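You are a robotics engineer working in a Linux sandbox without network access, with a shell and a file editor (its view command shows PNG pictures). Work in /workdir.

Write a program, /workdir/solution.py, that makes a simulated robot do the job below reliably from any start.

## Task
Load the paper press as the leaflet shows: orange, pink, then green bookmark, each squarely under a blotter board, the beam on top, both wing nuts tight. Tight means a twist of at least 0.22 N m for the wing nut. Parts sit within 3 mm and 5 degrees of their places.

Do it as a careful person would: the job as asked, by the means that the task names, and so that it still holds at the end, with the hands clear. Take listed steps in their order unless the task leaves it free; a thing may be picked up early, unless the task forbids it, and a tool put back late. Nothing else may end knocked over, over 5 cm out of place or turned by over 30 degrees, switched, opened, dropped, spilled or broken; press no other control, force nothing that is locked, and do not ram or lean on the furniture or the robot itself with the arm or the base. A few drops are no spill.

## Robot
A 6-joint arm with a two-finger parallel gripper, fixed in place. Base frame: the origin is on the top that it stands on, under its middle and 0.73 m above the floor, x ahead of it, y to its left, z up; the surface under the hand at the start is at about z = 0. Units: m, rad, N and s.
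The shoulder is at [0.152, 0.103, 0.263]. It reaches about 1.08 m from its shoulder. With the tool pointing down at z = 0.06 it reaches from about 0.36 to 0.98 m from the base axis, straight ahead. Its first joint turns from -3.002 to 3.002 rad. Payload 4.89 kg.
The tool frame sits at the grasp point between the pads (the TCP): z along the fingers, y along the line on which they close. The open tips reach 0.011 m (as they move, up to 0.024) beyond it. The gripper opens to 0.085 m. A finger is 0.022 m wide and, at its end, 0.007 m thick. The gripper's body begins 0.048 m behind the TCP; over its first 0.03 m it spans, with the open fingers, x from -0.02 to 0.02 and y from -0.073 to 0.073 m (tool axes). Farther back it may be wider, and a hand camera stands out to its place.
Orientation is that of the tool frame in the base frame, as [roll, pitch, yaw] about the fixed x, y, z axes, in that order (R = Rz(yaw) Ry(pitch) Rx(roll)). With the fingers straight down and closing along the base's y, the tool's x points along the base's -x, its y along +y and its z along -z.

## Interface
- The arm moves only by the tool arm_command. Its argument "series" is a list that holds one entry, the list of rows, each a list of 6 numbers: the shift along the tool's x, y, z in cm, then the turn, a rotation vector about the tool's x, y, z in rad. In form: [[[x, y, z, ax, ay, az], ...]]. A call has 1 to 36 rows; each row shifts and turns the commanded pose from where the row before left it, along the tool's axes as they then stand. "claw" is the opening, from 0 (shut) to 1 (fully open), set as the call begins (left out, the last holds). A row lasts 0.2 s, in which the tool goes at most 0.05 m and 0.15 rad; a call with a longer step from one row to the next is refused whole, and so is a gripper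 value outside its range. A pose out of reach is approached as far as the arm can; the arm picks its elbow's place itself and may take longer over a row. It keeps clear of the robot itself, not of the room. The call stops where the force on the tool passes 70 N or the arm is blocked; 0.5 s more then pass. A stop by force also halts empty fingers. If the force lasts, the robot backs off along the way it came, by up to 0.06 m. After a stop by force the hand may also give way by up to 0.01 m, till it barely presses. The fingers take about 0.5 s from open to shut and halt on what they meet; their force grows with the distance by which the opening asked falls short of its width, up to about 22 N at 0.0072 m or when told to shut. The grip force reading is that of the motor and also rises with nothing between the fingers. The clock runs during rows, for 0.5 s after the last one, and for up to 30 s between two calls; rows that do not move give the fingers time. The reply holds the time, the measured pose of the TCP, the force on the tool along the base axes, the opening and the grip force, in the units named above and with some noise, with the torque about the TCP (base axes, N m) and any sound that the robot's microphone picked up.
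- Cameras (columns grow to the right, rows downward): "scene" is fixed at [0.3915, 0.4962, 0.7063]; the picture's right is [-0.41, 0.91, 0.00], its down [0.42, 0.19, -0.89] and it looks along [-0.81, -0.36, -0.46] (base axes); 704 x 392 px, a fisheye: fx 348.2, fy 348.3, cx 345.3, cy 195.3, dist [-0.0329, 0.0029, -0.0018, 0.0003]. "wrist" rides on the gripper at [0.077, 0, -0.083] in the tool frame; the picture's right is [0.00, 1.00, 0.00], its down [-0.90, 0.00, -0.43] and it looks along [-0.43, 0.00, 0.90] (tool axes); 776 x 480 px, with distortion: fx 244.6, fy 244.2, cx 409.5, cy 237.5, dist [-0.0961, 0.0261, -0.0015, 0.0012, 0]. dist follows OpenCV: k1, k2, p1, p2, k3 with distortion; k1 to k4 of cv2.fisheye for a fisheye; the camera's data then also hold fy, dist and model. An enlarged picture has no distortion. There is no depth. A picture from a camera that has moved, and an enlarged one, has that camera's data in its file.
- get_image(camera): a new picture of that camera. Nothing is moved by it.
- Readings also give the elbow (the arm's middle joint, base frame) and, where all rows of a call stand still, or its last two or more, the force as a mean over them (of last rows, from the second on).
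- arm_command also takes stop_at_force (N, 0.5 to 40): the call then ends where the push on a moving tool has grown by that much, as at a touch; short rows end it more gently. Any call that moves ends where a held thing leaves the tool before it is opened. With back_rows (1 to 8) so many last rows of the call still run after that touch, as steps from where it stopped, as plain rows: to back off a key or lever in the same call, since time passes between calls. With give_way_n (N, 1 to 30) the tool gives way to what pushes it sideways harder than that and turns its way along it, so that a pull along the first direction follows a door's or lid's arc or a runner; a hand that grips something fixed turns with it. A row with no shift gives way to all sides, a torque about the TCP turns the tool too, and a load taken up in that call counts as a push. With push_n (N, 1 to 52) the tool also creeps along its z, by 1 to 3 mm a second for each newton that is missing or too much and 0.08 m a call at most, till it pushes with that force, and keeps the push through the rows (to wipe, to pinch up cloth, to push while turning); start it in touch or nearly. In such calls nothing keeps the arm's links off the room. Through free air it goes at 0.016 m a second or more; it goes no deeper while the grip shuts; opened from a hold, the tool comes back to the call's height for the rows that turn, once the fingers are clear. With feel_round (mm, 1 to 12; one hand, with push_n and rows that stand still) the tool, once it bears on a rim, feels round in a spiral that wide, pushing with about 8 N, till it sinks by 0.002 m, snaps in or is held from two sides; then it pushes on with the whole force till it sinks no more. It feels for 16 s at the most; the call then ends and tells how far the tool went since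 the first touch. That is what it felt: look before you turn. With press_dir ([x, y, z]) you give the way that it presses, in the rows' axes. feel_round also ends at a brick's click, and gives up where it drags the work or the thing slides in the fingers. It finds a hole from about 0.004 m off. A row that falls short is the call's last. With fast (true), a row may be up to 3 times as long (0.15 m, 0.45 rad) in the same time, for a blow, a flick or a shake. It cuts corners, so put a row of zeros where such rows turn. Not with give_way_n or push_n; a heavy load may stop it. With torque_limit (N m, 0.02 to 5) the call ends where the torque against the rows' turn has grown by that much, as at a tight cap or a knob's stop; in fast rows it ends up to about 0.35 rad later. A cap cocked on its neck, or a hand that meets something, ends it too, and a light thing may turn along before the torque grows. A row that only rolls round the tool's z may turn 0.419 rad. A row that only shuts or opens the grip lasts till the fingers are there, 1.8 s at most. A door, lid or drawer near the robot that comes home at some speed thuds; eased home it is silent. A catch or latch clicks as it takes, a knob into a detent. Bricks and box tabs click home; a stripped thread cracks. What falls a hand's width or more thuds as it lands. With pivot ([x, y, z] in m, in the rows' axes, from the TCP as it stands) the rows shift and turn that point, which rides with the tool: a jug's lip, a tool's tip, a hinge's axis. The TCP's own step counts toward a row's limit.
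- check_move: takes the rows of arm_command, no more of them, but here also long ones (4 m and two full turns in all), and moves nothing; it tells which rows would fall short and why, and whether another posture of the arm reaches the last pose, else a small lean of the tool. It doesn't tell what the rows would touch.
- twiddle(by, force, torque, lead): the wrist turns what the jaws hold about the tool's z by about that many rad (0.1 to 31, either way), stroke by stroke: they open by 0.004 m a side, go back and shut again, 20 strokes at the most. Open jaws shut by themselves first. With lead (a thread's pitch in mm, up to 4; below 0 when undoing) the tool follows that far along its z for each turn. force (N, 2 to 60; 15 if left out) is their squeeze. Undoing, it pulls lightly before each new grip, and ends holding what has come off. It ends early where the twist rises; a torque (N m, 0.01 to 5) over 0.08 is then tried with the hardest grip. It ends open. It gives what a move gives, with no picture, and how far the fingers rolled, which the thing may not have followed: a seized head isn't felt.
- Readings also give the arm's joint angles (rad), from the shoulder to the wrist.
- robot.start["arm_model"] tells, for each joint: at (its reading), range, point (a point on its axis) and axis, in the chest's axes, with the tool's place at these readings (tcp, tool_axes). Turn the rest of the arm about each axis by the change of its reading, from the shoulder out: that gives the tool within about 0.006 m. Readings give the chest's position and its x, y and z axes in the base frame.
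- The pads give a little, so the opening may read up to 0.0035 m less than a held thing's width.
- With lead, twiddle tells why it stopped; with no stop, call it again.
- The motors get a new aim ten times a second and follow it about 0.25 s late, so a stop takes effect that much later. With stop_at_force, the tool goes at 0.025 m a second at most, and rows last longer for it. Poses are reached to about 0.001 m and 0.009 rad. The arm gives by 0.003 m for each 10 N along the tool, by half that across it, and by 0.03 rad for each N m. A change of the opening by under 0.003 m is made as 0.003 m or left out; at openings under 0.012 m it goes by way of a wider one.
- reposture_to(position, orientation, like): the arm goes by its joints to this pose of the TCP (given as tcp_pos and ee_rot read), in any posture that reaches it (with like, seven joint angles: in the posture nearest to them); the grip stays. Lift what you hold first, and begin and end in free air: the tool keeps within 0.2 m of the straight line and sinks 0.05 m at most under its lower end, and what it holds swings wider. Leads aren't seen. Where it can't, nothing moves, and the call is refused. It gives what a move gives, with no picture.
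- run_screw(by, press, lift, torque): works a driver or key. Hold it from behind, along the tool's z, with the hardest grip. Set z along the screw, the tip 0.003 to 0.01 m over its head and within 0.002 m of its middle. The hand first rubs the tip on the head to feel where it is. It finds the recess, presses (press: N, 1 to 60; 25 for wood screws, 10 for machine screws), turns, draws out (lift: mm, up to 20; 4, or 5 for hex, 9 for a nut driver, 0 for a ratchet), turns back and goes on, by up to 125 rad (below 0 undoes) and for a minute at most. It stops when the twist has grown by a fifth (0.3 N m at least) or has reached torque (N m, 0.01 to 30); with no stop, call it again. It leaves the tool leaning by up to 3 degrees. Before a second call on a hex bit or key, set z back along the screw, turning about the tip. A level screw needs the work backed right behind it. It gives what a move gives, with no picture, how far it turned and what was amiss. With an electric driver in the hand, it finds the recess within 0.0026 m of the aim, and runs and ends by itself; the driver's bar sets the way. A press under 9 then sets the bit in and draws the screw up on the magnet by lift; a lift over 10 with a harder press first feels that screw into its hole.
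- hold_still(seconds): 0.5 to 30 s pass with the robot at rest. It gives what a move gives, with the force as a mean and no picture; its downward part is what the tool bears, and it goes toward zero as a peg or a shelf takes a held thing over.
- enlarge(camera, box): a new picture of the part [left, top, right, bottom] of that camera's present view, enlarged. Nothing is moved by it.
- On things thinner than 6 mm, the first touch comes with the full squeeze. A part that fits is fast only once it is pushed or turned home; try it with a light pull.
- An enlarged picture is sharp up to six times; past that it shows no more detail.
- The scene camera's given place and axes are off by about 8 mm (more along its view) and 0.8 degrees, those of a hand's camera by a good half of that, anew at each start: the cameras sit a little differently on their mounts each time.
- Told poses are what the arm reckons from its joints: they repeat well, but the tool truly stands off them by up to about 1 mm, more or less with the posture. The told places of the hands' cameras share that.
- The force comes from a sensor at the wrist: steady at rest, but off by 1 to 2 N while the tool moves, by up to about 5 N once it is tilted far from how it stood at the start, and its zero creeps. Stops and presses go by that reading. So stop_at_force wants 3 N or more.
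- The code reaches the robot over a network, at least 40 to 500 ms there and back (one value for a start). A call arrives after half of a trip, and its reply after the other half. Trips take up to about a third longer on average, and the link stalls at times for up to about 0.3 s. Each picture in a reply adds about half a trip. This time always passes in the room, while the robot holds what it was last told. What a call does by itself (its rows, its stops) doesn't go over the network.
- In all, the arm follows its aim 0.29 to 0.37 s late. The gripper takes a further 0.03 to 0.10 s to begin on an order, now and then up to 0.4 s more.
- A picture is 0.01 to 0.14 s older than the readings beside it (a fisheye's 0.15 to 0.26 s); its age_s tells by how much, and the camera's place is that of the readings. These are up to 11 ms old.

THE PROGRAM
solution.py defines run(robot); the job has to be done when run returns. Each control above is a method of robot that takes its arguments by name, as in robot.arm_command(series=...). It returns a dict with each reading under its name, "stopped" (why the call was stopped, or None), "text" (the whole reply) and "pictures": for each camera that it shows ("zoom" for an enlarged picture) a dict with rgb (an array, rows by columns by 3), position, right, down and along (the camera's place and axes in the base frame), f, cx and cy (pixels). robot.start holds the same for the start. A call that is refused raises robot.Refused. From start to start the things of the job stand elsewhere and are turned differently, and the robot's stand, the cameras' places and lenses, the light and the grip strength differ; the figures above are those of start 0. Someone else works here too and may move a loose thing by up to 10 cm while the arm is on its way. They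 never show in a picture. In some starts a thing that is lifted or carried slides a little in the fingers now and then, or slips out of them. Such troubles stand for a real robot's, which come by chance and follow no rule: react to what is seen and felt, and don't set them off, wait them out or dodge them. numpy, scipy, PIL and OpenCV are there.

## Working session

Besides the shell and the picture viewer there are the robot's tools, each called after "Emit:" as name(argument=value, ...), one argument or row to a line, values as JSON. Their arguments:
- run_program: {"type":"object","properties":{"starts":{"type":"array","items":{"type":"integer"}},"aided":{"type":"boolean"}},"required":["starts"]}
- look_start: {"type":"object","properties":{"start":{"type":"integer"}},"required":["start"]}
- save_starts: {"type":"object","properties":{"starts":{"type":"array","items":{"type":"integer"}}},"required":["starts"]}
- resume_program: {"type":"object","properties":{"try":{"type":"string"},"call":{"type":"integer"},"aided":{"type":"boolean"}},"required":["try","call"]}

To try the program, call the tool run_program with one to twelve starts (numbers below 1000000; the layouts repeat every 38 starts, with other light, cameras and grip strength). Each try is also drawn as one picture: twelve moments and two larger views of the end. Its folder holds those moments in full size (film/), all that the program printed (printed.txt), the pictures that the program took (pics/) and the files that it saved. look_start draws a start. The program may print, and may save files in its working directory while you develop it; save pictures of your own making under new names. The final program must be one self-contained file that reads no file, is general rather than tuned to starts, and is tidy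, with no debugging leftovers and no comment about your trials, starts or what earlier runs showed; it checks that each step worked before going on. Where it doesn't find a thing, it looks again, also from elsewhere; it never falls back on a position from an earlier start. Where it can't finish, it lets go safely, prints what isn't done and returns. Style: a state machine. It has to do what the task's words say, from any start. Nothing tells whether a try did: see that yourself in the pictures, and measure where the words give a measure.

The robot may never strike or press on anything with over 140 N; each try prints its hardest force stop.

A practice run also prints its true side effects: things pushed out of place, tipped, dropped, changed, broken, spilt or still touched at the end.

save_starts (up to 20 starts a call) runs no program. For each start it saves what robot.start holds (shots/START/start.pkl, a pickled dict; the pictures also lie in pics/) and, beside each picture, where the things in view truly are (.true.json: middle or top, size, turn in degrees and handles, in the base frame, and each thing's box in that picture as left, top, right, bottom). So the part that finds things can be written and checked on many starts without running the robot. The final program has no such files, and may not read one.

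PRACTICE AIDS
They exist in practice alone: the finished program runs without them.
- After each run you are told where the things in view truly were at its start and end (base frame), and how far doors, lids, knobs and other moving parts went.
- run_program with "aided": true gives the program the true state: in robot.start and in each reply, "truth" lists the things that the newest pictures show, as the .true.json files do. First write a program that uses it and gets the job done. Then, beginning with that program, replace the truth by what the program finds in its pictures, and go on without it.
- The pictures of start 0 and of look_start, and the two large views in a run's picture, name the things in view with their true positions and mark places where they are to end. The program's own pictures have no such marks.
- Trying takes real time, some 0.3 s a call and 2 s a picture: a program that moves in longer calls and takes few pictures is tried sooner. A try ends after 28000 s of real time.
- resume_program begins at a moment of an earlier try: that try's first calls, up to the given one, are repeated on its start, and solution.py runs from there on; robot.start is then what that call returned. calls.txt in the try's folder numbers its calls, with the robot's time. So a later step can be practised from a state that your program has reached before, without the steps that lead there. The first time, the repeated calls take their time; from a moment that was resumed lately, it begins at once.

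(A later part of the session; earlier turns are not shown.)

```bash
cd /workdir && wc -l src/*.py && cat build.py && cat src/60_job.py
```

```text
  165 src/10_geom.py
  383 src/20_vision.py
  161 src/30_nuts.py
  182 src/40_arm.py
  107 src/50_plan.py
  654 src/60_job.py
 1652 total
"""build.py [extra.py ...] [RUN:call] : solution.py = src/*.py (+ test drivers) (+ state to resume from)"""
import sys,glob,pickle,base64,zlib
s=''.join(open(f).read() for f in sorted(glob.glob('/workdir/src/*.py')))
for a in sys.argv[1:]:
    if ':' in a:
        run,call=a.split(':'); S=[x for x in pickle.load(open(f'/workdir/runs/{run}/states.pkl','rb')) if x[0]==int(call)][-1]
        print('resume',S[:2]); s+='\nimport pickle,base64,zlib\n_RESUME=pickle.loads(zlib.decompress(base64.b64decode(%r)))\n'%base64.b64encode(zlib.compress(pickle.dumps(S)))
for f in sys.argv[1:]:
    if ':' not in f: s+='\n\n'+open(f).read()
open('/workdir/solution.py','w').write(s)
compile(s,'solution.py','exec')
print(len(s.splitlines()),'lines')


# ---------------------------------------------------------------- the job

WORK_MIDDLE = np.array([0.24, -0.53, 0.0])
LOOKOUTS = ((0, 0), (0, 0.25), (0, -0.28), (-0.22, -0.05), (-0.18, -0.3))      # about that middle
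PARKING = [(x, y) for xs in ((0.05, 0.02, -0.01, -0.04), (0.09, 0.13))
           for y in (-0.52, -0.56, -0.6, -0.64) for x in xs]

TIP_DEPTH = {"board": 0.007, "beam": 0.013, **dict.fromkeys(BOOKMARKS, 0.0045)}
PINCH_LEAN = -0.5       # on a flat support, only the corners of leaning fingertips get hold of a bookmark
LANE = 0.105            # how far beside the press's middle line the parts are carried
CARRY_LIFT = 0.016      # and how far above their seats

PROBES = MM * np.array([(0, 0, 0), (0, 0, 0), (1.2, 0, 0), (-1.2, 0, 0), (0, 1.2, 0), (0, -1.2, 0)])

NUT_GRIP_HEIGHT = 0.030     # of the TCP over the hub's foot
ROLL_LIMIT = 2.9
FORK_OPENING, FORK_PLAY = 0.024, 0.72       # and the turn until the fingers meet the wings
# Stud and twist (N m).  One nut alone would tip the beam, so both are run down and then tightened in turn.
TIGHTENING = ((1, 0.15), (0, 0.3), (1, 0.4), (0, 0.4), (1, 0.4))


class Job:
    def __init__(self, robot):
        self.arm = Arm(robot)
        self.press = None           # the base's top face
        self.layers = 0             # how many parts of STACK lie in the press
        self.standing = []          # nuts that were seen to stand on their hubs
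        self.threaded = []          # the nuts on the studs, in the frame of the press
        self.run_down = 0           # how many of them are down at the beam
        self.tight = 0              # how many steps of TIGHTENING are done
        self.overviews = []
        self.rests = []             # boxes round the parts on their rails
        self.beam_rest = self.beam = None
        self.brass = []             # places where a nut may lie
        self.lead = None            # where to look first for the thing in work
        self.part = self.nut = None     # where that thing lay before it was taken
        self.held = None            # its pose in the tool frame
        self.origin = None          # the tool's pose as it was taken
        self.grip = None
        self.bad_grips = []
        self.putting_down = False
        self.setbacks = 0           # since the last progress
        self.reviewed = False       # whether the press was seen from above after a doubt

    # ---- what is known

    @property
    def kind(self):
        return STACK[self.layers]

    @property
    def stacked(self):
        return self.layers == len(STACK)

    def seat(self, layers, lift=0.0):
        """Where the top face of so many layers belongs."""
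        return self.press @ pose((0, 0, stack_height(layers) + lift))

    def press_boxes(self):
        boxes = [box_under(self.press, "base")]
        boxes += [box_under(self.seat(n), kind) for n, kind in enumerate(STACK[:self.layers], 1) if kind not in BOOKMARKS]
        tops = [(NUT_SPAN / 2, nut[2, 3] + 0.022) for nut in self.threaded] + [(STUD_R, STUD_TOP)] * 2
        return boxes + [post_box(self.press, x, 0, *top) for x, top in zip(STUDS[:, 0], tops)]

    def obstacles(self, nut):
        """What the hand has to miss as it takes or leaves a nut."""
        middle = apply(nut, NUT_MIDDLE)
        boxes = self.press_boxes() + self.rests + [BACK_LIMIT]
        boxes += [nut_box(place) for place in self.brass if np.linalg.norm((place - middle)[:2]) > 0.025]
        if self.beam_rest is not None:
            pegs = [post_box(self.beam_rest, x, 0.028, 0.0035, 0.008) for x in (-0.05, 0.05)]
            boxes += [box_under(self.beam_rest, "beam rest")] + pegs
            if not self.stacked:
                boxes.append(box_under(self.beam, "beam"))
        return boxes

    def is_untried(self, tool):
        changes = (change_between(tool, bad) for bad in self.bad_grips)
        return all(np.linalg.norm(c[:3]) > 0.0028 or np.linalg.norm(c[3:]) > 0.12 for c in changes)

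    # ---- looking

    def overview(self, index):
        """A picture from one of the lookouts, taken once until forgotten."""
        while len(self.overviews) <= index:
            middle = WORK_MIDDLE + (*LOOKOUTS[len(self.overviews)], 0)
            self.arm.visit(pose(middle + (0.09, 0, 0.33), pointing_down(np.pi, -0.4)), FULL_OPENING)
            self.overviews.append((self.arm.zoom(middle + box_corners((-0.24, -0.26, 0), (0.24, 0.26, 0))), middle))
        return self.overviews[index]

    def sightings(self, kind, heights, lookouts=range(len(LOOKOUTS))):
        """Places of a kind of part, from one lookout after another."""
        for view, middle in map(self.overview, lookouts):
            yield from find_parts(view, kind, middle, (0.24, 0.3), heights)

    def brass_seen(self, index):
        """Places off the press where a lookout shows brass."""
        view, middle = self.overview(index)
        return [place for place in brass_spots(view, middle, (0.26, 0.28), 0.012)
                if clearance([place], self.press_boxes() + [BACK_LIMIT]) > 0]

    def hover(self, frame, aside, opening):
        """Puts the camera over a flat part, or that far to its side."""
        level = flat_pose(frame[:3, 3], yaw_of(frame))
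        self.arm.visit(level @ pose((-0.012, aside, max(0.115, 0.14 - frame[2, 3])), pointing_down(0)), opening)

    def press_points(self):
        studs = box_corners((-0.105, -0.01, STUD_TOP), (0.105, 0.01, STUD_TOP))
        return np.vstack([around(self.press, "base", 0.006), apply(self.press, studs)])

    def fit_press(self, view, seed, reaches=(3, 1.5, 1)):
        return Fit([view], PressEdges(stack_height(min(self.layers + 1, len(STACK)))), seed, LYING, reaches)

    def check_press(self):
        """Measures the press anew from above, and looks round for it if it is not where it was."""
        for _ in range(3):
            self.arm.visit(self.press @ pose((-0.018, 0, 0.135), pointing_down(0)), None if self.arm.holds else 0.07)
            view = self.arm.zoom(self.press_points())
            fit = self.fit_press(view, self.press)
            if fit.score > 0.5 and (fit.sides > 0.45).sum() >= 3:
                self.press = fit.frame
                return view
            wide = self.arm.look()
            seeds = search(wide, PressEdges(0), self.press[:3, 3], 0.14, self.press[2, 3], 12)
            fits = [self.fit_press(wide, same_way_round(seed), (8, 5, 3, 1.5, 1)) for seed in seeds]
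            self.press = max(fits, key=lambda fit: fit.score * fit.seen ** 0.5).frame
        raise Setback("the press is not to be seen")

    def press_is_unchanged(self):
        """A look from beside the press, since a held part would hide it from above."""
        view = self.arm.zoom(self.press_points())
        fit = self.fit_press(view, self.press)
        moved = np.abs(apply(fit.frame, STUDS) - apply(self.press, STUDS)).max()
        return fit.score > 0.5 and moved < 0.002 and (self.layers == 0 or self.is_seated(view, self.layers, 0.003))

    def is_seated(self, view, layers, tolerance):
        """Whether a picture of the press shows the top one of so many layers in its place."""
        kind, seat = STACK[layers - 1], self.seat(layers)
        fit = Fit([view], MODEL[kind], seat, LYING, (3, 1.5, 1))
        error = change_between(seat, fit.frame)
        return (fit.score > 0.5 and looks_like(kind, view, fit.frame)
                and np.linalg.norm(error[:2]) < tolerance and abs(error[5]) < 0.045)

    def inspect(self, kind, guess):
        """The pose of a loose part at or near a guess, from close above it; None if it is not there."""
        for _ in range(4):
            views = []
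            for aside in (0.045, 0):
                self.hover(guess, aside, SIZE[kind][1] + 0.016)
                views.append(self.arm.zoom(around(guess, kind, 0.014)))
            fit = fit_part(views, kind, guess)
            if convincing(kind, views[-1], fit) and apart(fit.frame, guess) < 0.012 and self.is_loose(kind, fit.frame):
                return fit.frame
            heights = {round(guess[2, 3], 3), SIZE[kind][2]}
            found = [frame for frame in find_parts(self.arm.look(), kind, guess[:3, 3], 0.16, heights)
                     if self.is_loose(kind, frame)]
            if not found:
                return None
            guess = min(found, key=lambda frame: apart(frame, guess))
        return None

    def is_loose(self, kind, frame):
        """False for the press itself and for the boards that are already in it."""
        return kind != "board" or apart(frame, self.press) > 0.02 or (
            frame[2, 3] > self.seat(self.layers)[2, 3] + 0.005)

    def inspect_nut(self, place):
        """The pose of a nut near a place, from three sides; None if there is none."""
        for _ in range(2):
            views = []
            for offset in ((0.04, -0.06), (-0.04, -0.06), (0, 0.03)):
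                self.arm.visit(pose(place + (*offset, 0.125), pointing_down(np.pi / 2)), FULL_OPENING)
                views.append(self.arm.zoom(place + box_corners((-0.03, -0.03, -0.012), (0.03, 0.03, 0.012))))
                for frame, low, high in self.press_boxes()[:-2] if place[2] < 0.03 else []:
                    views[-1].hide(apply(frame, box_corners((*low[:2], -0.008), high)))
            nut = find_nut(views, place)
            if nut is not None and np.linalg.norm((apply(nut, NUT_MIDDLE) - place)[:2]) < 0.018:
                return nut
            spots = [spot for spot in brass_spots(self.arm.look(), place, 0.13, 0.012) if self.is_wanted(spot)]
            if not spots:
                return None
            place = min(spots, key=lambda spot: np.linalg.norm(spot - place))
        return None

    def is_wanted(self, place):
        """False for a nut that is on its stud and, until the stack is built, for one that stands ready."""
        ready = [] if self.stacked else self.standing
        return clearance([place], self.press_boxes()) > 0 and all(apart(pose(place), nut) > 0.025 for nut in ready)

    def measure_held(self):
        """Finds how the held flat part sits in the fingers; tells by how much that is news."""
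        guess = self.arm.tool @ self.held
        view = self.arm.zoom(around(guess, self.kind, 0.008))
        changes = [(slide, 0, 0, 0, pitch, 0) for pitch in (0, -0.08, 0.08, -0.2, 0.2) for slide in (0, -0.008, 0.008)]
        best = None
        for change in changes:
            fit = Fit([view], MODEL[self.kind], nudged(guess, np.array(change)), HELD, (5, 3, 3, 1.5, 1))
            if best is None or fit.score > best.score:
                best = fit
            if best.score > 0.85 and best.sides.min() > 0.4:
                break
        if best.score < 0.55:
            raise Setback(f"the {self.kind} is not seen in the fingers")
        before, self.held = self.held, inverse(self.arm.tool) @ best.frame
        return np.abs(apply(before, STUDS * (1, 1, 0)) - apply(self.held, STUDS * (1, 1, 0))).max()

    # ---- states: each does a step, checks it and names the next state

    def choose(self):
        if self.press is None:
            return self.find_press
        if self.layers == 0 and len(self.standing) < 2:
            return self.find_nut
        if not self.stacked:
            return self.find_part
        if self.run_down < len(self.threaded):
            return self.screw_down
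        if len(self.threaded) < 2:
            return self.find_nut
        return self.tighten if self.tight < len(TIGHTENING) else self.finish

    def find_press(self):
        arm = self.arm
        arm.move(arm.within_reach(shifted(arm.tool, Z * max(0.35 - arm.tool[2, 3], 0))))
        arm.swing_toward(WORK_MIDDLE)
        arm.visit(pose(WORK_MIDDLE + (0.1, 0, 0.38), pointing_down(np.pi, -0.4)), FULL_OPENING)
        arm.camera.cast = colour_cast(arm.look(), WORK_MIDDLE)
        for self.press in self.sightings("base", [SIZE["base"][2]]):
            self.press[2, 3] = SIZE["base"][2]
            views = []
            for *place, heading, lean in ((0, -0.08, 0.14, 0, 0), (0, 0.1, 0.14, 0, 0), (-0.03, 0, 0.14, np.pi / 2, 0),
                                          (0.02, 0, 0.2, 0, -0.4), (0, 0, 0.14, -np.pi / 2, 0), (-0.01, 0, 0.12, 0, 0)):
                arm.visit(self.press @ pose(place, pointing_down(heading, lean)))
                views.append(arm.zoom(self.press_points()))
            self.press = calibrate(arm.camera, views, self.press)
            if self.press is not None:
                self.press = self.fit_press(views[-1], self.press).frame
                return self.survey
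        self.press = None
        raise Setback("the press was not found")

    def survey(self):
        """Notes what stands round the nuts."""
        self.rests = [box_under(frame, kind, 0.014) for kind in ("board", *BOOKMARKS)
                      for frame in self.sightings(kind, [SIZE[kind][2] + RAIL_TOP], [1 + (kind == "board")])
                      if self.is_loose(kind, frame)]
        self.brass = self.brass_seen(0)
        guess = next(self.sightings("beam", [0.026]), None)
        self.beam = None if guess is None else self.inspect("beam", guess)
        if self.beam is not None:
            self.beam_rest = self.beam @ pose((0, 0.03, -SIZE["beam"][2]))
        return self.choose

    # ---- states for the flat parts

    def find_part(self):
        kind = self.kind
        leads = [] if self.lead is None else [self.lead]
        self.lead = None
        for guess in itertools.chain(leads, self.sightings(kind, [SIZE[kind][2] + 0.012])):
            if self.is_loose(kind, guess):
                self.part = self.inspect(kind, guess)
                if self.part is not None:
                    return self.take_part
        raise Setback(f"the {kind} was not found")

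    def grips_for(self, kind):
        """Tool poses on the part that leave the hand room there and in the press, the best first."""
        _, width, thickness = SIZE[kind]
        leans = (0, 0.08, 0.16, -0.16, 0.3, -0.3)
        if kind in BOOKMARKS:
            on_rails = abs(self.part[2, 3] - RAIL_TOP - thickness) < 0.003 and tilt_of(self.part) < 0.05
< truncated lines 295-372 >
...*way, goal @ inverse(self.held))

    def in_lane(self, frame, height):
        """The place beside the press, on this frame's side, for a part whose top is that high."""
        place = self.press @ pose((0, LANE * self.side_of(frame), 0))
        return shifted(place, Z * (height - place[2, 3]))

    def carry_part(self):
        self.carry(self.in_lane(self.part, self.seat(self.layers + 1, CARRY_LIFT)[2, 3]))
        if not self.reviewed and not self.press_is_unchanged():
            self.reviewed = True
            raise Setback("the press is not as it was left")
        self.measure_held()
        return self.lay_part

    def seated_tool(self, lift=0.0, offset=(0, 0, 0)):
        """The tool's pose with the held part that far over its seat."""
        return shifted(self.seat(self.layers + 1, lift), offset) @ inverse(self.held)

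    def align(self, lift, offset=(0, 0, 0), *by_way_of):
        """Brings the held part that far over its seat, and again if it sits otherwise in the fingers."""
        for _ in range(3):
            self.arm.move(*by_way_of, self.seated_tool(lift, offset), tolerance=0.0006)
            by_way_of = ()
            if self.measure_held() < 0.0007:
                return

    def thread_part(self):
        """Gets the holes of the held part over the studs."""
        arm, over_studs = self.arm, STUD_TOP - stack_height(self.layers)
        for offset in PROBES:
            above = self.seated_tool(over_studs + 0.012)
            self.align(over_studs + 0.004, offset, shifted(arm.tool, Z * max(above[2, 3] - arm.tool[2, 3], 0)), above)
            entered = self.seated_tool(over_studs - 0.006, offset)
            if any(not arm.feel(entered, force, 0.002) for force in (3.5, 4.5)) and self.measure_held() < 0.002:
                return
        raise Setback(f"the {self.kind} caught on a stud")

    def lay_part(self):
        arm, kind = self.arm, self.kind
        if kind in BOOKMARKS:
            self.align(0.008, (0, 0, 0), self.seated_tool(CARRY_LIFT))
        else:
            self.thread_part()
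        seated = self.seated_tool()
        for force in (4, 6, 8, 10):
            arm.feel(shifted(seated, -0.002 * Z), force)
            if arm.tool[2, 3] - seated[2, 3] < (0.006 if kind in BOOKMARKS else 0.003):
                break
        self.let_go(SIZE[kind][1] + 0.014)
        return self.check_layer

    def let_go(self, opening):
        self.arm.command([(0, 0, -0.0005, 0, 0, 0)])
        self.arm.grip(opening)
        self.held = None

    def check_layer(self):
        self.reviewed = False
        if not self.is_seated(self.check_press(), self.layers + 1, 0.002 if self.kind in BOOKMARKS else 0.003):
            self.lead = self.seat(self.layers + 1)
            raise Setback(f"the {self.kind} does not lie in its place")
        self.layers += 1
        self.lead, self.setbacks = None, 0
        return self.choose

    def put_back(self):
        """Sets the held part down where it came from, or beside the press if it came from on top of it."""
        arm, place = self.arm, self.origin @ self.held
        if place[2, 3] > 0.03 or tilt_of(place) > 0.05:
            place = self.in_lane(place, SIZE[self.kind][2])
        if apart(arm.tool @ self.held, place) > 0.01:
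            self.carry(shifted(place, 0.02 * Z))
        arm.feel(shifted(place, -0.002 * Z) @ inverse(self.held), 4)
        self.let_go(SIZE[self.kind][1] + 0.014)
        self.lead = place
        return self.review_stack

    def review_stack(self):
        """With nothing else on the press, makes sure that the last layer is still in its place."""
        view = self.check_press()
        if self.layers and not self.is_seated(view, self.layers, 0.0025):
            self.layers -= 1
            self.lead, self.reviewed = self.seat(self.layers + 1), False
        return self.choose

    # ---- states for the nuts

    def find_nut(self):
        leads = [] if self.lead is None else [self.lead]
        self.lead = None
        known = [apply(nut, NUT_MIDDLE) for nut in leads + self.standing]
        seen = (place for index in range(len(LOOKOUTS)) for place in self.brass_seen(index))
        tried = []
        for place in itertools.chain(known, seen):
            if not self.is_wanted(place) or any(np.linalg.norm(place - other) < 0.015 for other in tried):
                continue
            tried.append(place)
            self.nut = self.inspect_nut(place)
            if self.nut is None:
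                continue
            if is_upright(self.nut) and not self.stacked:
                self.standing.append(self.nut)
                return self.choose
            return self.take_nut
        raise Setback("a wing nut was not found")

    def take_nut(self):
        arm = self.arm
        obstacles = [box for box in self.obstacles(self.nut) if clearance([apply(self.nut, (0, 0, 0.004))], [box]) > 0]
        grips = itertools.islice((g for g in nut_grips(self.nut, obstacles) if self.is_untried(g.tool)), 60)
        self.grip = grip = next((g for g in grips if arm.can_come_to(g.tool)), None)
        self.lead = self.nut
        if grip is None:
            raise Setback("there is no room to take a wing nut")
        self.bad_grips.append(grip.tool)
        arm.come_to(grip.tool, grip.opening, 0.022)
        if arm.feel(grip.tool, 4) and not arm.is_at(grip.tool, 0.0025):
            raise Setback("the fingers came down on something at a wing nut")
        arm.grip(grip.span - 0.005 if grip.by_tips else 0.008)
        if not arm.holds or (grip.by_tips and abs(arm.opening - grip.span + 0.001) > 0.004):
            raise Setback("the fingers did not get a wing nut")
        self.bad_grips.pop()
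        self.held = inverse(arm.tool) @ self.nut
        self.standing = [nut for nut in self.standing if apart(nut, self.nut) > 0.025]
        self.brass = [place for place in self.brass if apart(pose(place), self.nut) > 0.03]
        arm.move(arm.tool @ pose((0, 0, -0.02)), step=0.007)
        arm.move(shifted(arm.tool, 0.02 * Z), step=0.02, opening=0)
        return self.start_nut if self.stacked and grip.upright and grip.by_tips else self.park_nut

    def parking_poses(self):
        """Tool poses that set the held nut down in the open, upright or ready to be stood up."""
        if self.grip.stands_it:
            turns = [pointing_down(np.pi / 2, STANDING_LEAN)]
        else:
            wings = self.nut[:3, 1 if self.grip.upright else 2]
            turns = [turn(Z * (heading - np.arctan2(wings[1], wings[0]))) @ self.grip.tool[:3, :3]
                     for heading in (np.pi / 2, np.pi, 0)]
        for axes, place in itertools.product(turns, PARKING):
            nut = pose(rotation=axes) @ self.held
            tool = pose((*place - apply(nut, NUT_MIDDLE)[:2], -apply(nut, NUT_POINTS)[:, 2].min()), axes)
            others = [nut_box(other) for other in self.brass]
            if (abs(self.arm.roll_at(tool)) < 2.9 and clearance([(*place, 0)], others) > 0.045
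                    and clearance(apply(tool, hand_points(0.06)), others + self.rests + self.press_boxes()) > 0.008):
                yield tool

    def park_nut(self):
        arm = self.arm
        for tool in self.parking_poses():
            upright = pose((*tool[:2, 3], CLEAR_HEIGHT), pointing_down(heading_and_swing(tool)[0]))
            way = upright, shifted(tool, 0.05 * Z), shifted(tool, 0.012 * Z)
            if arm.reaches(*way, tool):
                break
        else:
            raise Setback("there is no room to set a wing nut down")
        arm.travel(upright, step=0.035)
        arm.move(*way[1:], step=0.02)
        arm.feel(shifted(tool, -0.004 * Z), 3.5, 0.002)
        self.lead = arm.tool @ self.held
        self.brass.append(apply(self.lead, NUT_MIDDLE))
        self.let_go(arm.opening + 0.016)
        arm.move(shifted(arm.tool, 0.05 * Z), step=0.015)
        self.overviews = []
        return self.find_nut

    def measure_held_nut(self):
        """Finds how the nut sits in the fingers; tells whether it hangs straight enough for a stud."""
        view = self.arm.zoom(apply(self.arm.tool @ self.held, box_corners((-0.028, -0.015, -0.003), (0.028, 0.015, 0.025))))
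        view.hidden[:] = 0
        guess = view.tool @ self.held
        close = NutView(view, apply(guess, NUT_MIDDLE))
        fit = fit_nut([close], [guess], (0.003, 0.003, 0, 0.2, 0, 0.02)) if close.valid else None
        if fit is None:
            return False
        slide = apply(fit.frame, NUT_MIDDLE) - apply(guess, NUT_MIDDLE)
        print("held nut", slide * 1e3, tilt_of(fit.frame), fit.score, fit.overlap)
        self.held = inverse(view.tool) @ shifted(guess, slide)
        return np.linalg.norm(slide) < 0.003 and tilt_of(fit.frame) < 0.08

    def start_nut(self):
        """Sets the held nut on the free stud and works it down to where the thread begins."""
        arm = self.arm
        self.check_press()
        stud = apply(self.press, STUDS[len(self.threaded)])
        axes = pointing_down(yaw_of(self.press) + 1.0)
        for offset in MM * np.array([(0, 0), (1.3, 0), (-1.3, 0), (0, 1.3), (0, -1.3)]):
            arm.travel(pose(stud + 0.012 * Z - axes @ self.held[:3, 3], axes), step=0.03)
            if not self.measure_held_nut():
                return self.park_nut
            on_top = pose(stud - axes @ (self.held[:3, 3] + (*offset, 0)), axes)
            arm.move(shifted(on_top, 0.003 * Z), step=0.01, tolerance=0.0006)
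            arm.feel(shifted(on_top, -(LEAD_IN + 0.002) * Z), 4, 0.002)
            for _ in range(5):
                print("sunk", (on_top[2, 3] - arm.tool[2, 3]) * 1e3, arm.force, arm.tool[:3, 3] * 1e3)
                if on_top[2, 3] - arm.tool[2, 3] > LEAD_IN - 0.002:
                    nut = inverse(self.press) @ arm.tool @ self.held
                    self.threaded.append(flat_pose(STUDS[len(self.threaded)] - LEAD_IN * Z, yaw_of(nut)))
                    self.held = None
                    return self.screw_down
                if not arm.roll_by(0.6, 0.1, push_n=5, torque_limit=0.15):
                    break
            arm.move(shifted(arm.tool, 0.012 * Z), step=0.006)
        return self.park_nut

    def reach_round(self, index, quarter):
        """Brings the open fingers round a nut on its stud, with the wrist wound back.  They close
        along the wings (quarter 1) or across them (quarter 0)."""
        arm, nut = self.arm, self.press @ self.threaded[index]
        grips = [nut @ pose(Z * NUT_GRIP_HEIGHT, pointing_down((quarter + half) * np.pi / 2)) for half in (0, 2)]
        grip = min(grips, key=lambda grip: (arm.roll_at(grip) + ROLL_LIMIT) % (2 * np.pi))
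        arm.grip(NUT_SPAN + 0.011)
        if apart(arm.tool, grip) < 0.006 and arm.tool[2, 3] < grip[2, 3] + 0.004:
            arm.roll_by(arm.roll_at(grip) - arm.roll)
            arm.move(grip, tolerance=0.001)
            return
        arm.move(shifted(arm.tool, Z * max(grip[2, 3] + 0.035 - arm.tool[2, 3], 0)), shifted(grip, 0.035 * Z))
        arm.move(shifted(grip, 0.018 * Z), tolerance=0.001)
        if arm.feel(grip):
            raise Setback("the fingers came down on a wing nut")

    def turn_nut(self, index, most, step, play=0.0, **options):
        """Turns the hand, and with it the nut, by up to an angle; tells whether the twist stopped it."""
        arm, before = self.arm, self.arm.roll
        arm.roll_by(min(most, ROLL_LIMIT - before), step, **options)
        if arm.stopped and "torque" not in arm.stopped:
            raise Setback(arm.stopped.split(";")[0])
        turned = arm.roll - before - play
        self.threaded[index] = self.threaded[index] @ flat_pose(-Z * PITCH * turned / (2 * np.pi), -turned)
        print("stroke", index, "%.2f z %.2f T %.2f w %.1f" % (turned, self.threaded[index][2, 3] * 1e3, arm.torque[2], arm.opening * 1e3), arm.force, (arm.stopped or "")[:30])
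        return bool(arm.stopped)

    def screw_down(self):
        """Gives the newest nut half a turn, until it is about down on the beam."""
        arm, index = self.arm, self.run_down
        height = self.threaded[index][2, 3]
        if height < stack_height(len(STACK)) + 0.0004:
            self.run_down += 1
            self.leave_nut()
            return self.choose
        self.reach_round(index, 1)
        free = arm.force
        arm.grip(0)
        if not arm.holds or abs(arm.opening - NUT_SPAN) > 0.0025:
            raise Setback("the fingers did not get the wing nut on its stud")
        options = {"push_n": 4} if height > STUD_TOP - LEAD_IN - 0.001 else {}
        if self.turn_nut(index, np.pi, 0.3, torque_limit=0.25, **options):
            raise Setback("a wing nut is stuck on its stud")
        self.press = shifted(self.press, 0.00007 * (arm.force - free) * (1, 1, 0))     # the stud pulls toward its axis
        return self.screw_down

    def leave_nut(self):
        self.arm.grip(NUT_SPAN + 0.014)
        self.arm.move(shifted(self.arm.tool, 0.04 * Z), step=0.02)

    def tighten(self):
        """Pushes the wings round with the half-open fingers, which takes no friction."""
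        index, torque = TIGHTENING[self.tight]
        self.reach_round(index, 0)
        self.arm.grip(FORK_OPENING)
        if self.arm.opening > FORK_OPENING + 0.003:
            raise Setback("the fingers did not get round the wing nut on its stud")
        if self.turn_nut(index, np.pi + FORK_PLAY, 0.06, FORK_PLAY, torque_limit=torque):
            self.tight += 1
        elif self.threaded[index][2, 3] < stack_height(len(STACK)) - 0.003:
            raise Setback("a wing nut does not get tight")
        return self.choose

    def finish(self):
        self.leave_nut()
        self.check_press()
        self.arm.visit(self.press @ pose((-0.012, 0.105, 0.11), pointing_down(0))); self.arm.zoom(self.press_points())
        return None

    def recover(self):
        """Gets the hand free after a setback."""
        arm = self.arm
        self.overviews = []
        was_part = self.held is not None and self.nut is None
        if self.held is not None and arm.holds and not self.putting_down:
            self.putting_down = True
            return self.put_back if was_part else self.park_nut
        self.putting_down = False
        if self.held is not None:
            fallen = arm.tool @ self.held
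            self.lead = flat_pose((*fallen[:2, 3], 0.012), yaw_of(fallen))
            self.held = None
        arm.grip(min(max(arm.opening, 0.04) + 0.008, FULL_OPENING))
        arm.move(shifted(arm.tool, 0.03 * Z))
        return self.check_layer if was_part and apart(arm.tool, self.press) < 0.08 else self.choose


def run(robot):
    job = Job(robot)
    state = job.choose
    while state:
        try:
            state = state()
        except Setback as setback:
            job.setbacks += 1
            print("setback:", setback)
            if job.setbacks > 6:
                return
            state = job.recover
```

```bash
cd /workdir && sed -n 288,378p src/60_job.py
```

```text
        self.lead, self.nut, self.putting_down = self.part, None, False
        grip = next((g for g in self.grips_for(kind) if self.is_untried(g) and arm.can_come_to(g)), None)
        if grip is None or len(self.bad_grips) >= 2:
            return self.drag_part
        self.bad_grips.append(grip)
        arm.come_to(grip, width + 0.010, TIP_DEPTH[kind] + 0.012)
        if arm.feel(grip, 4) and not arm.is_at(grip, 0.005):
            raise Setback(f"the fingers came down on something at the {kind}")
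        arm.grip(width - 0.004 if kind in BOOKMARKS else 0)
        if abs(arm.opening - width + 0.0015) > 0.003 or not arm.holds:
            raise Setback(f"the fingers did not get the {kind}")
        self.origin = arm.tool
        self.held = inverse(arm.tool) @ same_way_round(self.part, arm.tool[:3, 0])
        arm.lift(0.02)
        self.bad_grips = []
        self.measure_held()
        return self.carry_part

    def drag_part(self):
        """Slides a part that cannot be gripped under the shut fingertips: down its slope, or out from the press."""
        arm, sideways = self.arm, self.part[:3, 1]
        if abs(sideways[2]) > 0.1:
            way = unit(sideways * (1, 1, 0)) * -np.sign(sideways[2])
        else:
            way = self.press[:3, 1] * self.side_of(self.part)
        top = pose(self.part[:3, 3] + finger_reach(0) * Z, pointing_down(yaw_of(self.part)))
        self.bad_grips = []
        arm.come_to(top, 0, 0.015)
        if not arm.feel(shifted(top, -0.008 * Z), 3.5):
            raise Setback(f"the fingertips did not meet the {self.kind}")
        arm.go(shifted(arm.tool, 0.045 * way), step=0.002, push_n=4)
        arm.move(shifted(arm.tool, 0.03 * Z))
        self.lead = shifted(self.part, 0.045 * way)
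        self.overviews = []
        return self.find_part

    def side_of(self, frame):
        """1 for the open side of the press, -1 for a place alongside it on the beam's side."""
        along, across, _ = apply(inverse(self.press), frame[:3, 3])
        return -1 if across < -0.03 and abs(along) < 0.18 else 1

    def way_clear(self, frames):
        """Whether the held part and the hand miss the press on a way through these poses of the part."""
        points = np.vstack([box_surface(*part_box(self.kind), 0.006),
                            apply(inverse(self.held), hand_points(round(self.arm.opening, 3)))])
        return all(clearance(apply(nudged(a, t * change_between(a, b)), points), self.press_boxes()) > 0.005
                   for a, b in zip(frames, frames[1:]) for t in np.linspace(0, 1, 15))

    def carry(self, goal):
        """Takes the held part to a pose: round the press and low, so that a slip does no harm; else over it."""
        arm, start = self.arm, self.arm.tool @ self.held
        ends = [apply(inverse(self.press), frame[:3, 3]) for frame in (start, goal)]
        past_stud = STUD_X + 0.012 + SIZE[self.kind][0] / 2
        corner = (np.clip(max(ends[0][0], ends[1][0], key=abs), -past_stud, past_stud),
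                  max(ends[0][1], ends[1][1], key=lambda across: across * self.side_of(start)))
        low = max(self.seat(self.layers + 1, CARRY_LIFT)[2, 3], start[2, 3])
        high = self.press[2, 3] + STUD_TOP + 0.012 + SIZE[self.kind][2] + 0.12 * np.sin(tilt_of(start))
        for height, corners in ((low, [self.press @ pose((*corner, 0))]), (max(high, low), [])):
            frames = [shifted(frame, Z * (height - frame[2, 3])) for frame in (start, *corners, goal)]
            way = [arm.within_reach(frame @ inverse(self.held)) for frame in frames]
            if self.way_clear([tool @ self.held for tool in way]) and arm.reaches(*way):
                break
        if not corners:
            arm.lift(height - start[2, 3])
        arm.move(*way, goal @ inverse(self.held))

    def in_lane(self, frame, height):
        """The place beside the press, on this frame's side, for a part whose top is that high."""
        place = self.press @ pose((0, LANE * self.side_of(frame), 0))
        return shifted(place, Z * (height - place[2, 3]))

    def carry_part(self):
        self.carry(self.in_lane(self.part, self.seat(self.layers + 1, CARRY_LIFT)[2, 3]))
        if not self.reviewed and not self.press_is_unchanged():
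            self.reviewed = True
            raise Setback("the press is not as it was left")
        self.measure_held()
        return self.lay_part

    def seated_tool(self, lift=0.0, offset=(0, 0, 0)):
        """The tool's pose with the held part that far over its seat."""
        return shifted(self.seat(self.layers + 1, lift), offset) @ inverse(self.held)

    def align(self, lift, offset=(0, 0, 0), *by_way_of):
        """Brings the held part that far over its seat, and again if it sits otherwise in the fingers."""
        for _ in range(3):
            self.arm.move(*by_way_of, self.seated_tool(lift, offset), tolerance=0.0006)
            by_way_of = ()
            if self.measure_held() < 0.0007:
                return
```

```bash
cd /workdir && cat src/10_geom.py src/40_arm.py
```

```text
import copy
import functools
import itertools

import cv2
import numpy as np

MM = 0.001
X, Y, Z = np.eye(3)

# Sizes of the parts: length, width, thickness.  A flat part's frame sits in the middle
# of its top face, x along it.  A nut's frame sits under its hub, x along the wings.
SIZE = {
    "base": (0.250, 0.090, 0.030),
    "board": (0.226, 0.056, 0.008),
    "beam": (0.230, 0.044, 0.018),
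    "beam rest": (0.240, 0.110, 0.008),
    "orange": (0.150, 0.050, 0.002),
    "pink": (0.150, 0.050, 0.002),
    "green": (0.150, 0.050, 0.002),
}
BOOKMARKS = ("orange", "pink", "green")
FIXTURES = ("base", "press", "beam rest")
STACK = ("orange", "board", "pink", "board", "green", "board", "beam")
OUTLINE = (0.152, 0.0503)       # the frame printed on each blotter
STUD_X, STUD_TOP, STUD_R, HOLE_R = 0.097, 0.062, 0.004, 0.005
STUDS = np.array([(STUD_X, 0, STUD_TOP), (-STUD_X, 0, STUD_TOP)])
RAIL_TOP = 0.016
HUB_R, HUB_H = 0.009, 0.011
WING_T = 0.0038
WING = MM * np.array([(6.0, 2.2), (13.0, 3.1), (20.0, 11.6), (20.5, 13.0), (20.5, 17.5), (20.2, 19.5),
                      (19.0, 21.2), (17.0, 22.0), (14.0, 22.0), (12.5, 21.5), (11.3, 20.5), (6.0, 10.5)])
NUT_MIDDLE = np.array([0, 0, 0.0105])
PITCH, LEAD_IN = 0.00125, 0.007         # a nut drops that far over its stud before the thread takes

FULL_OPENING = 0.085
WRIST_BACK = 0.242              # from the TCP back to the wrist's middle
CLEAR_HEIGHT = 0.13             # the TCP's height at which a held part passes over the studs
STILL = [0.0] * 6


# ---------------------------------------------------------------- geometry

def turn(rotvec):
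    return cv2.Rodrigues(np.asarray(rotvec, float))[0]


def rotvec_of(rotation):
    return cv2.Rodrigues(np.ascontiguousarray(rotation))[0].ravel()


def pose(position=(0, 0, 0), rotation=None):
    frame = np.eye(4)
    frame[:3, 3] = position
    if rotation is not None:
        frame[:3, :3] = rotation
    return frame


def flat_pose(position, yaw):
    return pose(position, turn(Z * yaw))


def inverse(frame):
    return pose(-frame[:3, :3].T @ frame[:3, 3], frame[:3, :3].T)


def apply(frame, points):
    return np.asarray(points) @ frame[:3, :3].T + frame[:3, 3]


def shifted(frame, offset):
    return pose(frame[:3, 3] + offset, frame[:3, :3])


def nudged(frame, change):
    """The frame after a small shift and turn along its own axes."""
    return frame @ pose(change[:3], turn(change[3:]))


def change_between(a, b):
    """The shift and turn along a's axes that lead to b."""
    step = inverse(a) @ b
    return np.concatenate([step[:3, 3], rotvec_of(step[:3, :3])])


def unit(vector):
    return vector / (np.linalg.norm(vector, axis=-1, keepdims=True) + 1e-12)


def rays_at(angles):
    return np.stack([np.cos(angles), np.sin(angles), 0 * angles], 1)


def wrap(angle, period=2 * np.pi):
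    return (angle + period / 2) % period - period / 2


def yaw_of(frame):
    return np.arctan2(frame[1, 0], frame[0, 0])


def tilt_of(frame):
    return np.arccos(np.clip(frame[2, 2], -1, 1))


def apart(a, b):
    """Distance between two frames, seen from above."""
    return np.linalg.norm(a[:2, 3] - b[:2, 3])


def same_way_round(frame, way=Y):
    """The parts look alike end for end; this is the frame whose x runs nearer to that way."""
    return frame if frame[:3, 0] @ way >= 0 else frame @ flat_pose((0, 0, 0), np.pi)


def rotation_between(a, b):
    """The shortest turn that takes direction a to direction b."""
    axis = np.cross(a, b)
    return turn(unit(axis) * np.arctan2(np.linalg.norm(axis), a @ b))


def pointing_down(yaw, lean=0.0):
    """Tool axes with x (the camera's side) toward yaw; lean > 0 lowers the camera."""
    return turn(Z * yaw) @ np.diag([1.0, -1.0, -1.0]) @ turn(-Y * lean)


def box_corners(low, high):
    return np.array([(x, y, z) for x in (low[0], high[0]) for y in (low[1], high[1])
                     for z in (low[2], high[2])])


def part_box(kind):
    length, width, thickness = SIZE[kind]
    return (-length / 2, -width / 2, -thickness), (length / 2, width / 2, 0.0)


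def around(frame, kind, margin):
    """The corners of a box that holds a flat part with a margin."""
    low, high = part_box(kind)
    return apply(frame, box_corners(np.subtract(low, (margin, margin, 0)), np.add(high, (margin, margin, 0))))


def stack_height(layers):
    return sum(SIZE[kind][2] for kind in STACK[:layers])


def finger_reach(opening):
    """How far the fingertips stand beyond the TCP; they swing on an arc."""
    return np.sqrt(0.05715 ** 2 - (opening / 2 - 0.0049) ** 2) - 0.0326


def hand_boxes(opening):
    """The gripper as boxes (low corner, high corner) in the tool frame, pads first."""
    tip, inner = finger_reach(opening), opening / 2
    one_side = [((-0.011, inner, tip - 0.038), (0.011, inner + 0.0075, tip)),
                ((-0.008, inner, tip - 0.038), (0.008, inner + 0.016, tip - 0.020)),
                ((-0.014, inner, tip - 0.058), (0.014, inner + 0.032, tip - 0.038)),
                ((-0.020, 0.005, -0.080), (0.020, inner + 0.014, tip - 0.038)),
                ((-0.014, 0.020, -0.095), (0.014, max(0.069, inner + 0.032), tip - 0.058))]
    boxes = []
    for low, high in one_side:
        boxes += [(low, high), ((low[0], -high[1], low[2]), (high[0], -low[1], high[2]))]
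    return boxes + [((-0.031, -0.040, -0.100), (0.031, 0.040, -0.062)),
                    ((-0.038, -0.040, -0.150), (0.038, 0.040, -0.100))]


# ---------------------------------------------------------------- the arm

class Setback(Exception):
    """A step did not work out; the state machine decides what follows."""


def heading_and_swing(frame):
    """Splits a tool pose into the heading of its x and its lean away from straight down."""
    heading = np.arctan2(frame[1, 0] + frame[0, 1], frame[0, 0] - frame[1, 1])
    return heading, rotvec_of(pointing_down(heading).T @ frame[:3, :3])


class Arm:
    """Moves the tool, works the gripper and takes pictures with the hand camera."""

    def __init__(self, robot):
        self.robot, self.camera = robot, Camera()
        self.note(robot.start)
        self.aim = self.tool
        model = robot.start["arm_model"]
        self.post = np.array(model["point"][0][:2])
        self.shoulder_height = robot.start["chest position"][2]
        self.side_offset = np.dot(model["axis"][1], np.subtract(model["tcp"], model["point"][0]))
        self.roll_zero = 0.0
        self.roll_zero = self.roll - self.roll_at(self.tool)
        self.first_view = self.view_of(robot.start)

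    def note(self, reply):
        roll, pitch, yaw = reply["ee_rot"]
        self.tool = pose(reply["tcp_pos"], turn(Z * yaw) @ turn(Y * pitch) @ turn(X * roll))
        self.opening, self.squeeze = reply["gripper_width"], reply["grip_force"]
        self.force, self.torque = np.array(reply["ft_force"]), np.array(reply["wrist_torque"])
        self.roll, self.stopped, self.text = reply["joint angles"][-1], reply["stopped"], reply["text"]

    @property
    def holds(self):
        return self.squeeze > 3 and self.opening > 0.002

    def roll_at(self, frame):
        """About where the last joint stands with the tool at this pose."""
        wrist = apply(frame, (0, 0, -WRIST_BACK))[:2] - self.post
        bearing = np.arctan2(wrist[1], wrist[0]) - np.arcsin(min(self.side_offset / np.linalg.norm(wrist), 1))
        return wrap(bearing - heading_and_swing(frame)[0] + self.roll_zero)

    def rows(self, start, target, step=0.045, turn_step=0.14):
        """Rows along a straight line; the tool turns the way round that its last joint allows."""
        (heading, swing), (last_heading, last_swing) = heading_and_swing(start), heading_and_swing(target)
        unrolled = self.roll_at(start) - self.roll_at(target)
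        spin = unrolled + wrap(last_heading - heading - unrolled)
        shift = target[:3, 3] - start[:3, 3]
        count = int(np.ceil(max(np.linalg.norm(shift) / step,
                                (abs(spin) + np.linalg.norm(last_swing - swing)) / turn_step, 1)))
        frames = [pose(start[:3, 3] + t * shift,
                       pointing_down(heading + t * spin) @ turn(swing + t * (last_swing - swing)))
                  for t in np.linspace(0, 1, count + 1)]
        return [change_between(a, b) for a, b in zip(frames, frames[1:])]

    def path(self, targets, *limits):
        return [row for a, b in zip((self.aim, *targets), targets) for row in self.rows(a, b, *limits)]

    @staticmethod
    def series(rows):
        return [np.round(np.multiply(rows, (100, 100, 100, 1, 1, 1)), 6).tolist()]

    def command(self, rows, opening=None, **options):
        """Runs rows (in m and rad); tells whether they ran to their end."""
        if opening is not None:
            options["claw"] = float(np.clip(opening / FULL_OPENING, 0, 1))
        for first in range(0, len(rows), 36):
            part = rows[first:first + 36]
            self.note(self.robot.arm_command(series=self.series(part), **options))
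            for row in part:
                self.aim = nudged(self.aim, row)
            # The joints settle in small steps, so small errors are only partly believed.
            shift, twist = np.split(change_between(self.aim, self.tool), 2)
            self.aim = nudged(self.aim, [*shift * (0.7 if np.linalg.norm(shift) < 0.0015 else 1),
                                         *twist * (0.25 if np.linalg.norm(twist) < 0.014 else 1)])
            if self.stopped or "out of reach" in self.text:
                return False
        return True

    def go(self, *targets, step=0.045, **options):
        return self.command(self.path(targets, step) + [STILL], **options)

    def reaches(self, *targets):
        """Whether the arm can go through these poses, asked without moving."""
        return "fall short" not in self.robot.check_move(series=self.series(self.path(targets, 0.2, 0.4)))["text"]

    def is_at(self, target, tolerance):
        shift, twist = np.split(change_between(self.tool, target), 2)
        return np.linalg.norm(shift) < tolerance and np.linalg.norm(twist) < 0.007 + 3 * tolerance

    def move(self, *targets, tolerance=0.003, slack=0.004, **options):
        """Goes through free air and corrects until the last pose is met; it may end off it by slack."""
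        for _ in range(4):
            if not self.go(*targets, **options):
                if self.stopped:
                    raise Setback(self.stopped.split(";")[0])
                break
            targets = targets[-1:]
            if self.is_at(targets[0], tolerance):
                return
        if not self.is_at(targets[-1], slack):
            raise Setback("a pose was not reached")

    def travel(self, target, **options):
        """Goes up, across above the studs, and down to a pose."""
        height = max(CLEAR_HEIGHT, min(self.tool[2, 3], target[2, 3]))
        over = [self.within_reach(shifted(frame, Z * (height - frame[2, 3])))
                for frame in (self.tool, target) if frame[2, 3] < height - 0.005]
        self.move(*over, target, **options)

    def visit(self, target, opening=None):
        """Goes to a place to look from, or near it."""
        self.travel(self.within_reach(target), slack=0.12, opening=opening)

    def way_in(self, grip):
        """The poses by which the open hand comes to a grip: from above, then along its fingers."""
        near = grip @ pose((0, 0, -0.04))
        return self.within_reach(shifted(near, 0.06 * Z)), near

    def can_come_to(self, grip):
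        return abs(self.roll_at(grip)) < 2.95 and self.reaches(*self.way_in(grip), grip @ pose((0, 0, 0.001)))

    def come_to(self, grip, opening, short):
        """Goes most of the way to a grip."""
        above, near = self.way_in(grip)
        self.travel(above, opening=opening)
        self.move(near, grip @ pose((0, 0, -short)), step=0.03, tolerance=0.0008)

    def lift(self, height):
        """Raises a gripped thing gently, and no further if it is caught."""
        if self.feel(shifted(self.tool, height * Z), 9, 0.005):
            raise Setback("the part is caught and cannot be lifted")

    def swing_toward(self, place):
        """Turns the arm round its post, which keeps the elbow off the robot's own mast."""
        offset = self.tool[:2, 3] - self.post
        self.move(shifted(self.tool, (*unit(place[:2] - self.post) * np.linalg.norm(offset) - offset, 0)))

    def feel(self, target, force=5.0, step=0.004):
        """Goes slowly toward a pose; tells whether something was touched on the way."""
        self.go(target, step=step, stop_at_force=force)
        if "left the tool" in self.text:
            raise Setback("the part left the fingers")
        return bool(self.stopped)

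    def roll_by(self, angle, step=0.4, **options):
        """Turns the tool about its own axis; tells whether it got all the way."""
        count = int(np.ceil(abs(angle) / step))
        return self.command([(0, 0, 0, 0, 0, angle / max(count, 1))] * count + [STILL], **options)

    def within_reach(self, frame):
        """The pose, moved in or out where the wrist would be too far from the post or too near."""
        wrist = apply(frame, (0, 0, -WRIST_BACK)) - (*self.post, self.shoulder_height)
        radius = np.linalg.norm(wrist[:2])
        farthest = 0.1 + np.sqrt(0.79 ** 2 - wrist[2] ** 2)
        return shifted(frame, unit(wrist * (1, 1, 0)) * (np.clip(radius, 0.295, farthest) - radius))

    def grip(self, opening):
        self.command([STILL] * 3, opening)

    def view_of(self, reply):
        picture = reply["pictures"].get("zoom") or reply["pictures"]["wrist"]
        crept = self.camera.compare(picture["position"], self.tool)
        self.tool, self.aim = shifted(self.tool, crept), shifted(self.aim, crept)
        return View(picture, self.camera, self.tool, self.opening)

    def look(self):
        return self.view_of(self.robot.get_image(camera="wrist"))

    def zoom(self, points):
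        """An enlarged picture that holds these points."""
        then = self.first_view
        pixels = then.project(apply(then.tool @ inverse(self.tool), points))
        limit = np.array(then.rgb.shape[1::-1]) - 1
        low, high = np.clip(pixels.min(0) - 4, 0, limit - 80), np.clip(pixels.max(0) + 4, 80, limit)
        spare = np.maximum(80 - (high - low), 0) / 2
        box = np.concatenate([np.maximum(low - spare, 0), np.minimum(high + spare, limit)])
        return self.view_of(self.robot.enlarge(camera="wrist", box=[int(v) for v in box]))
```

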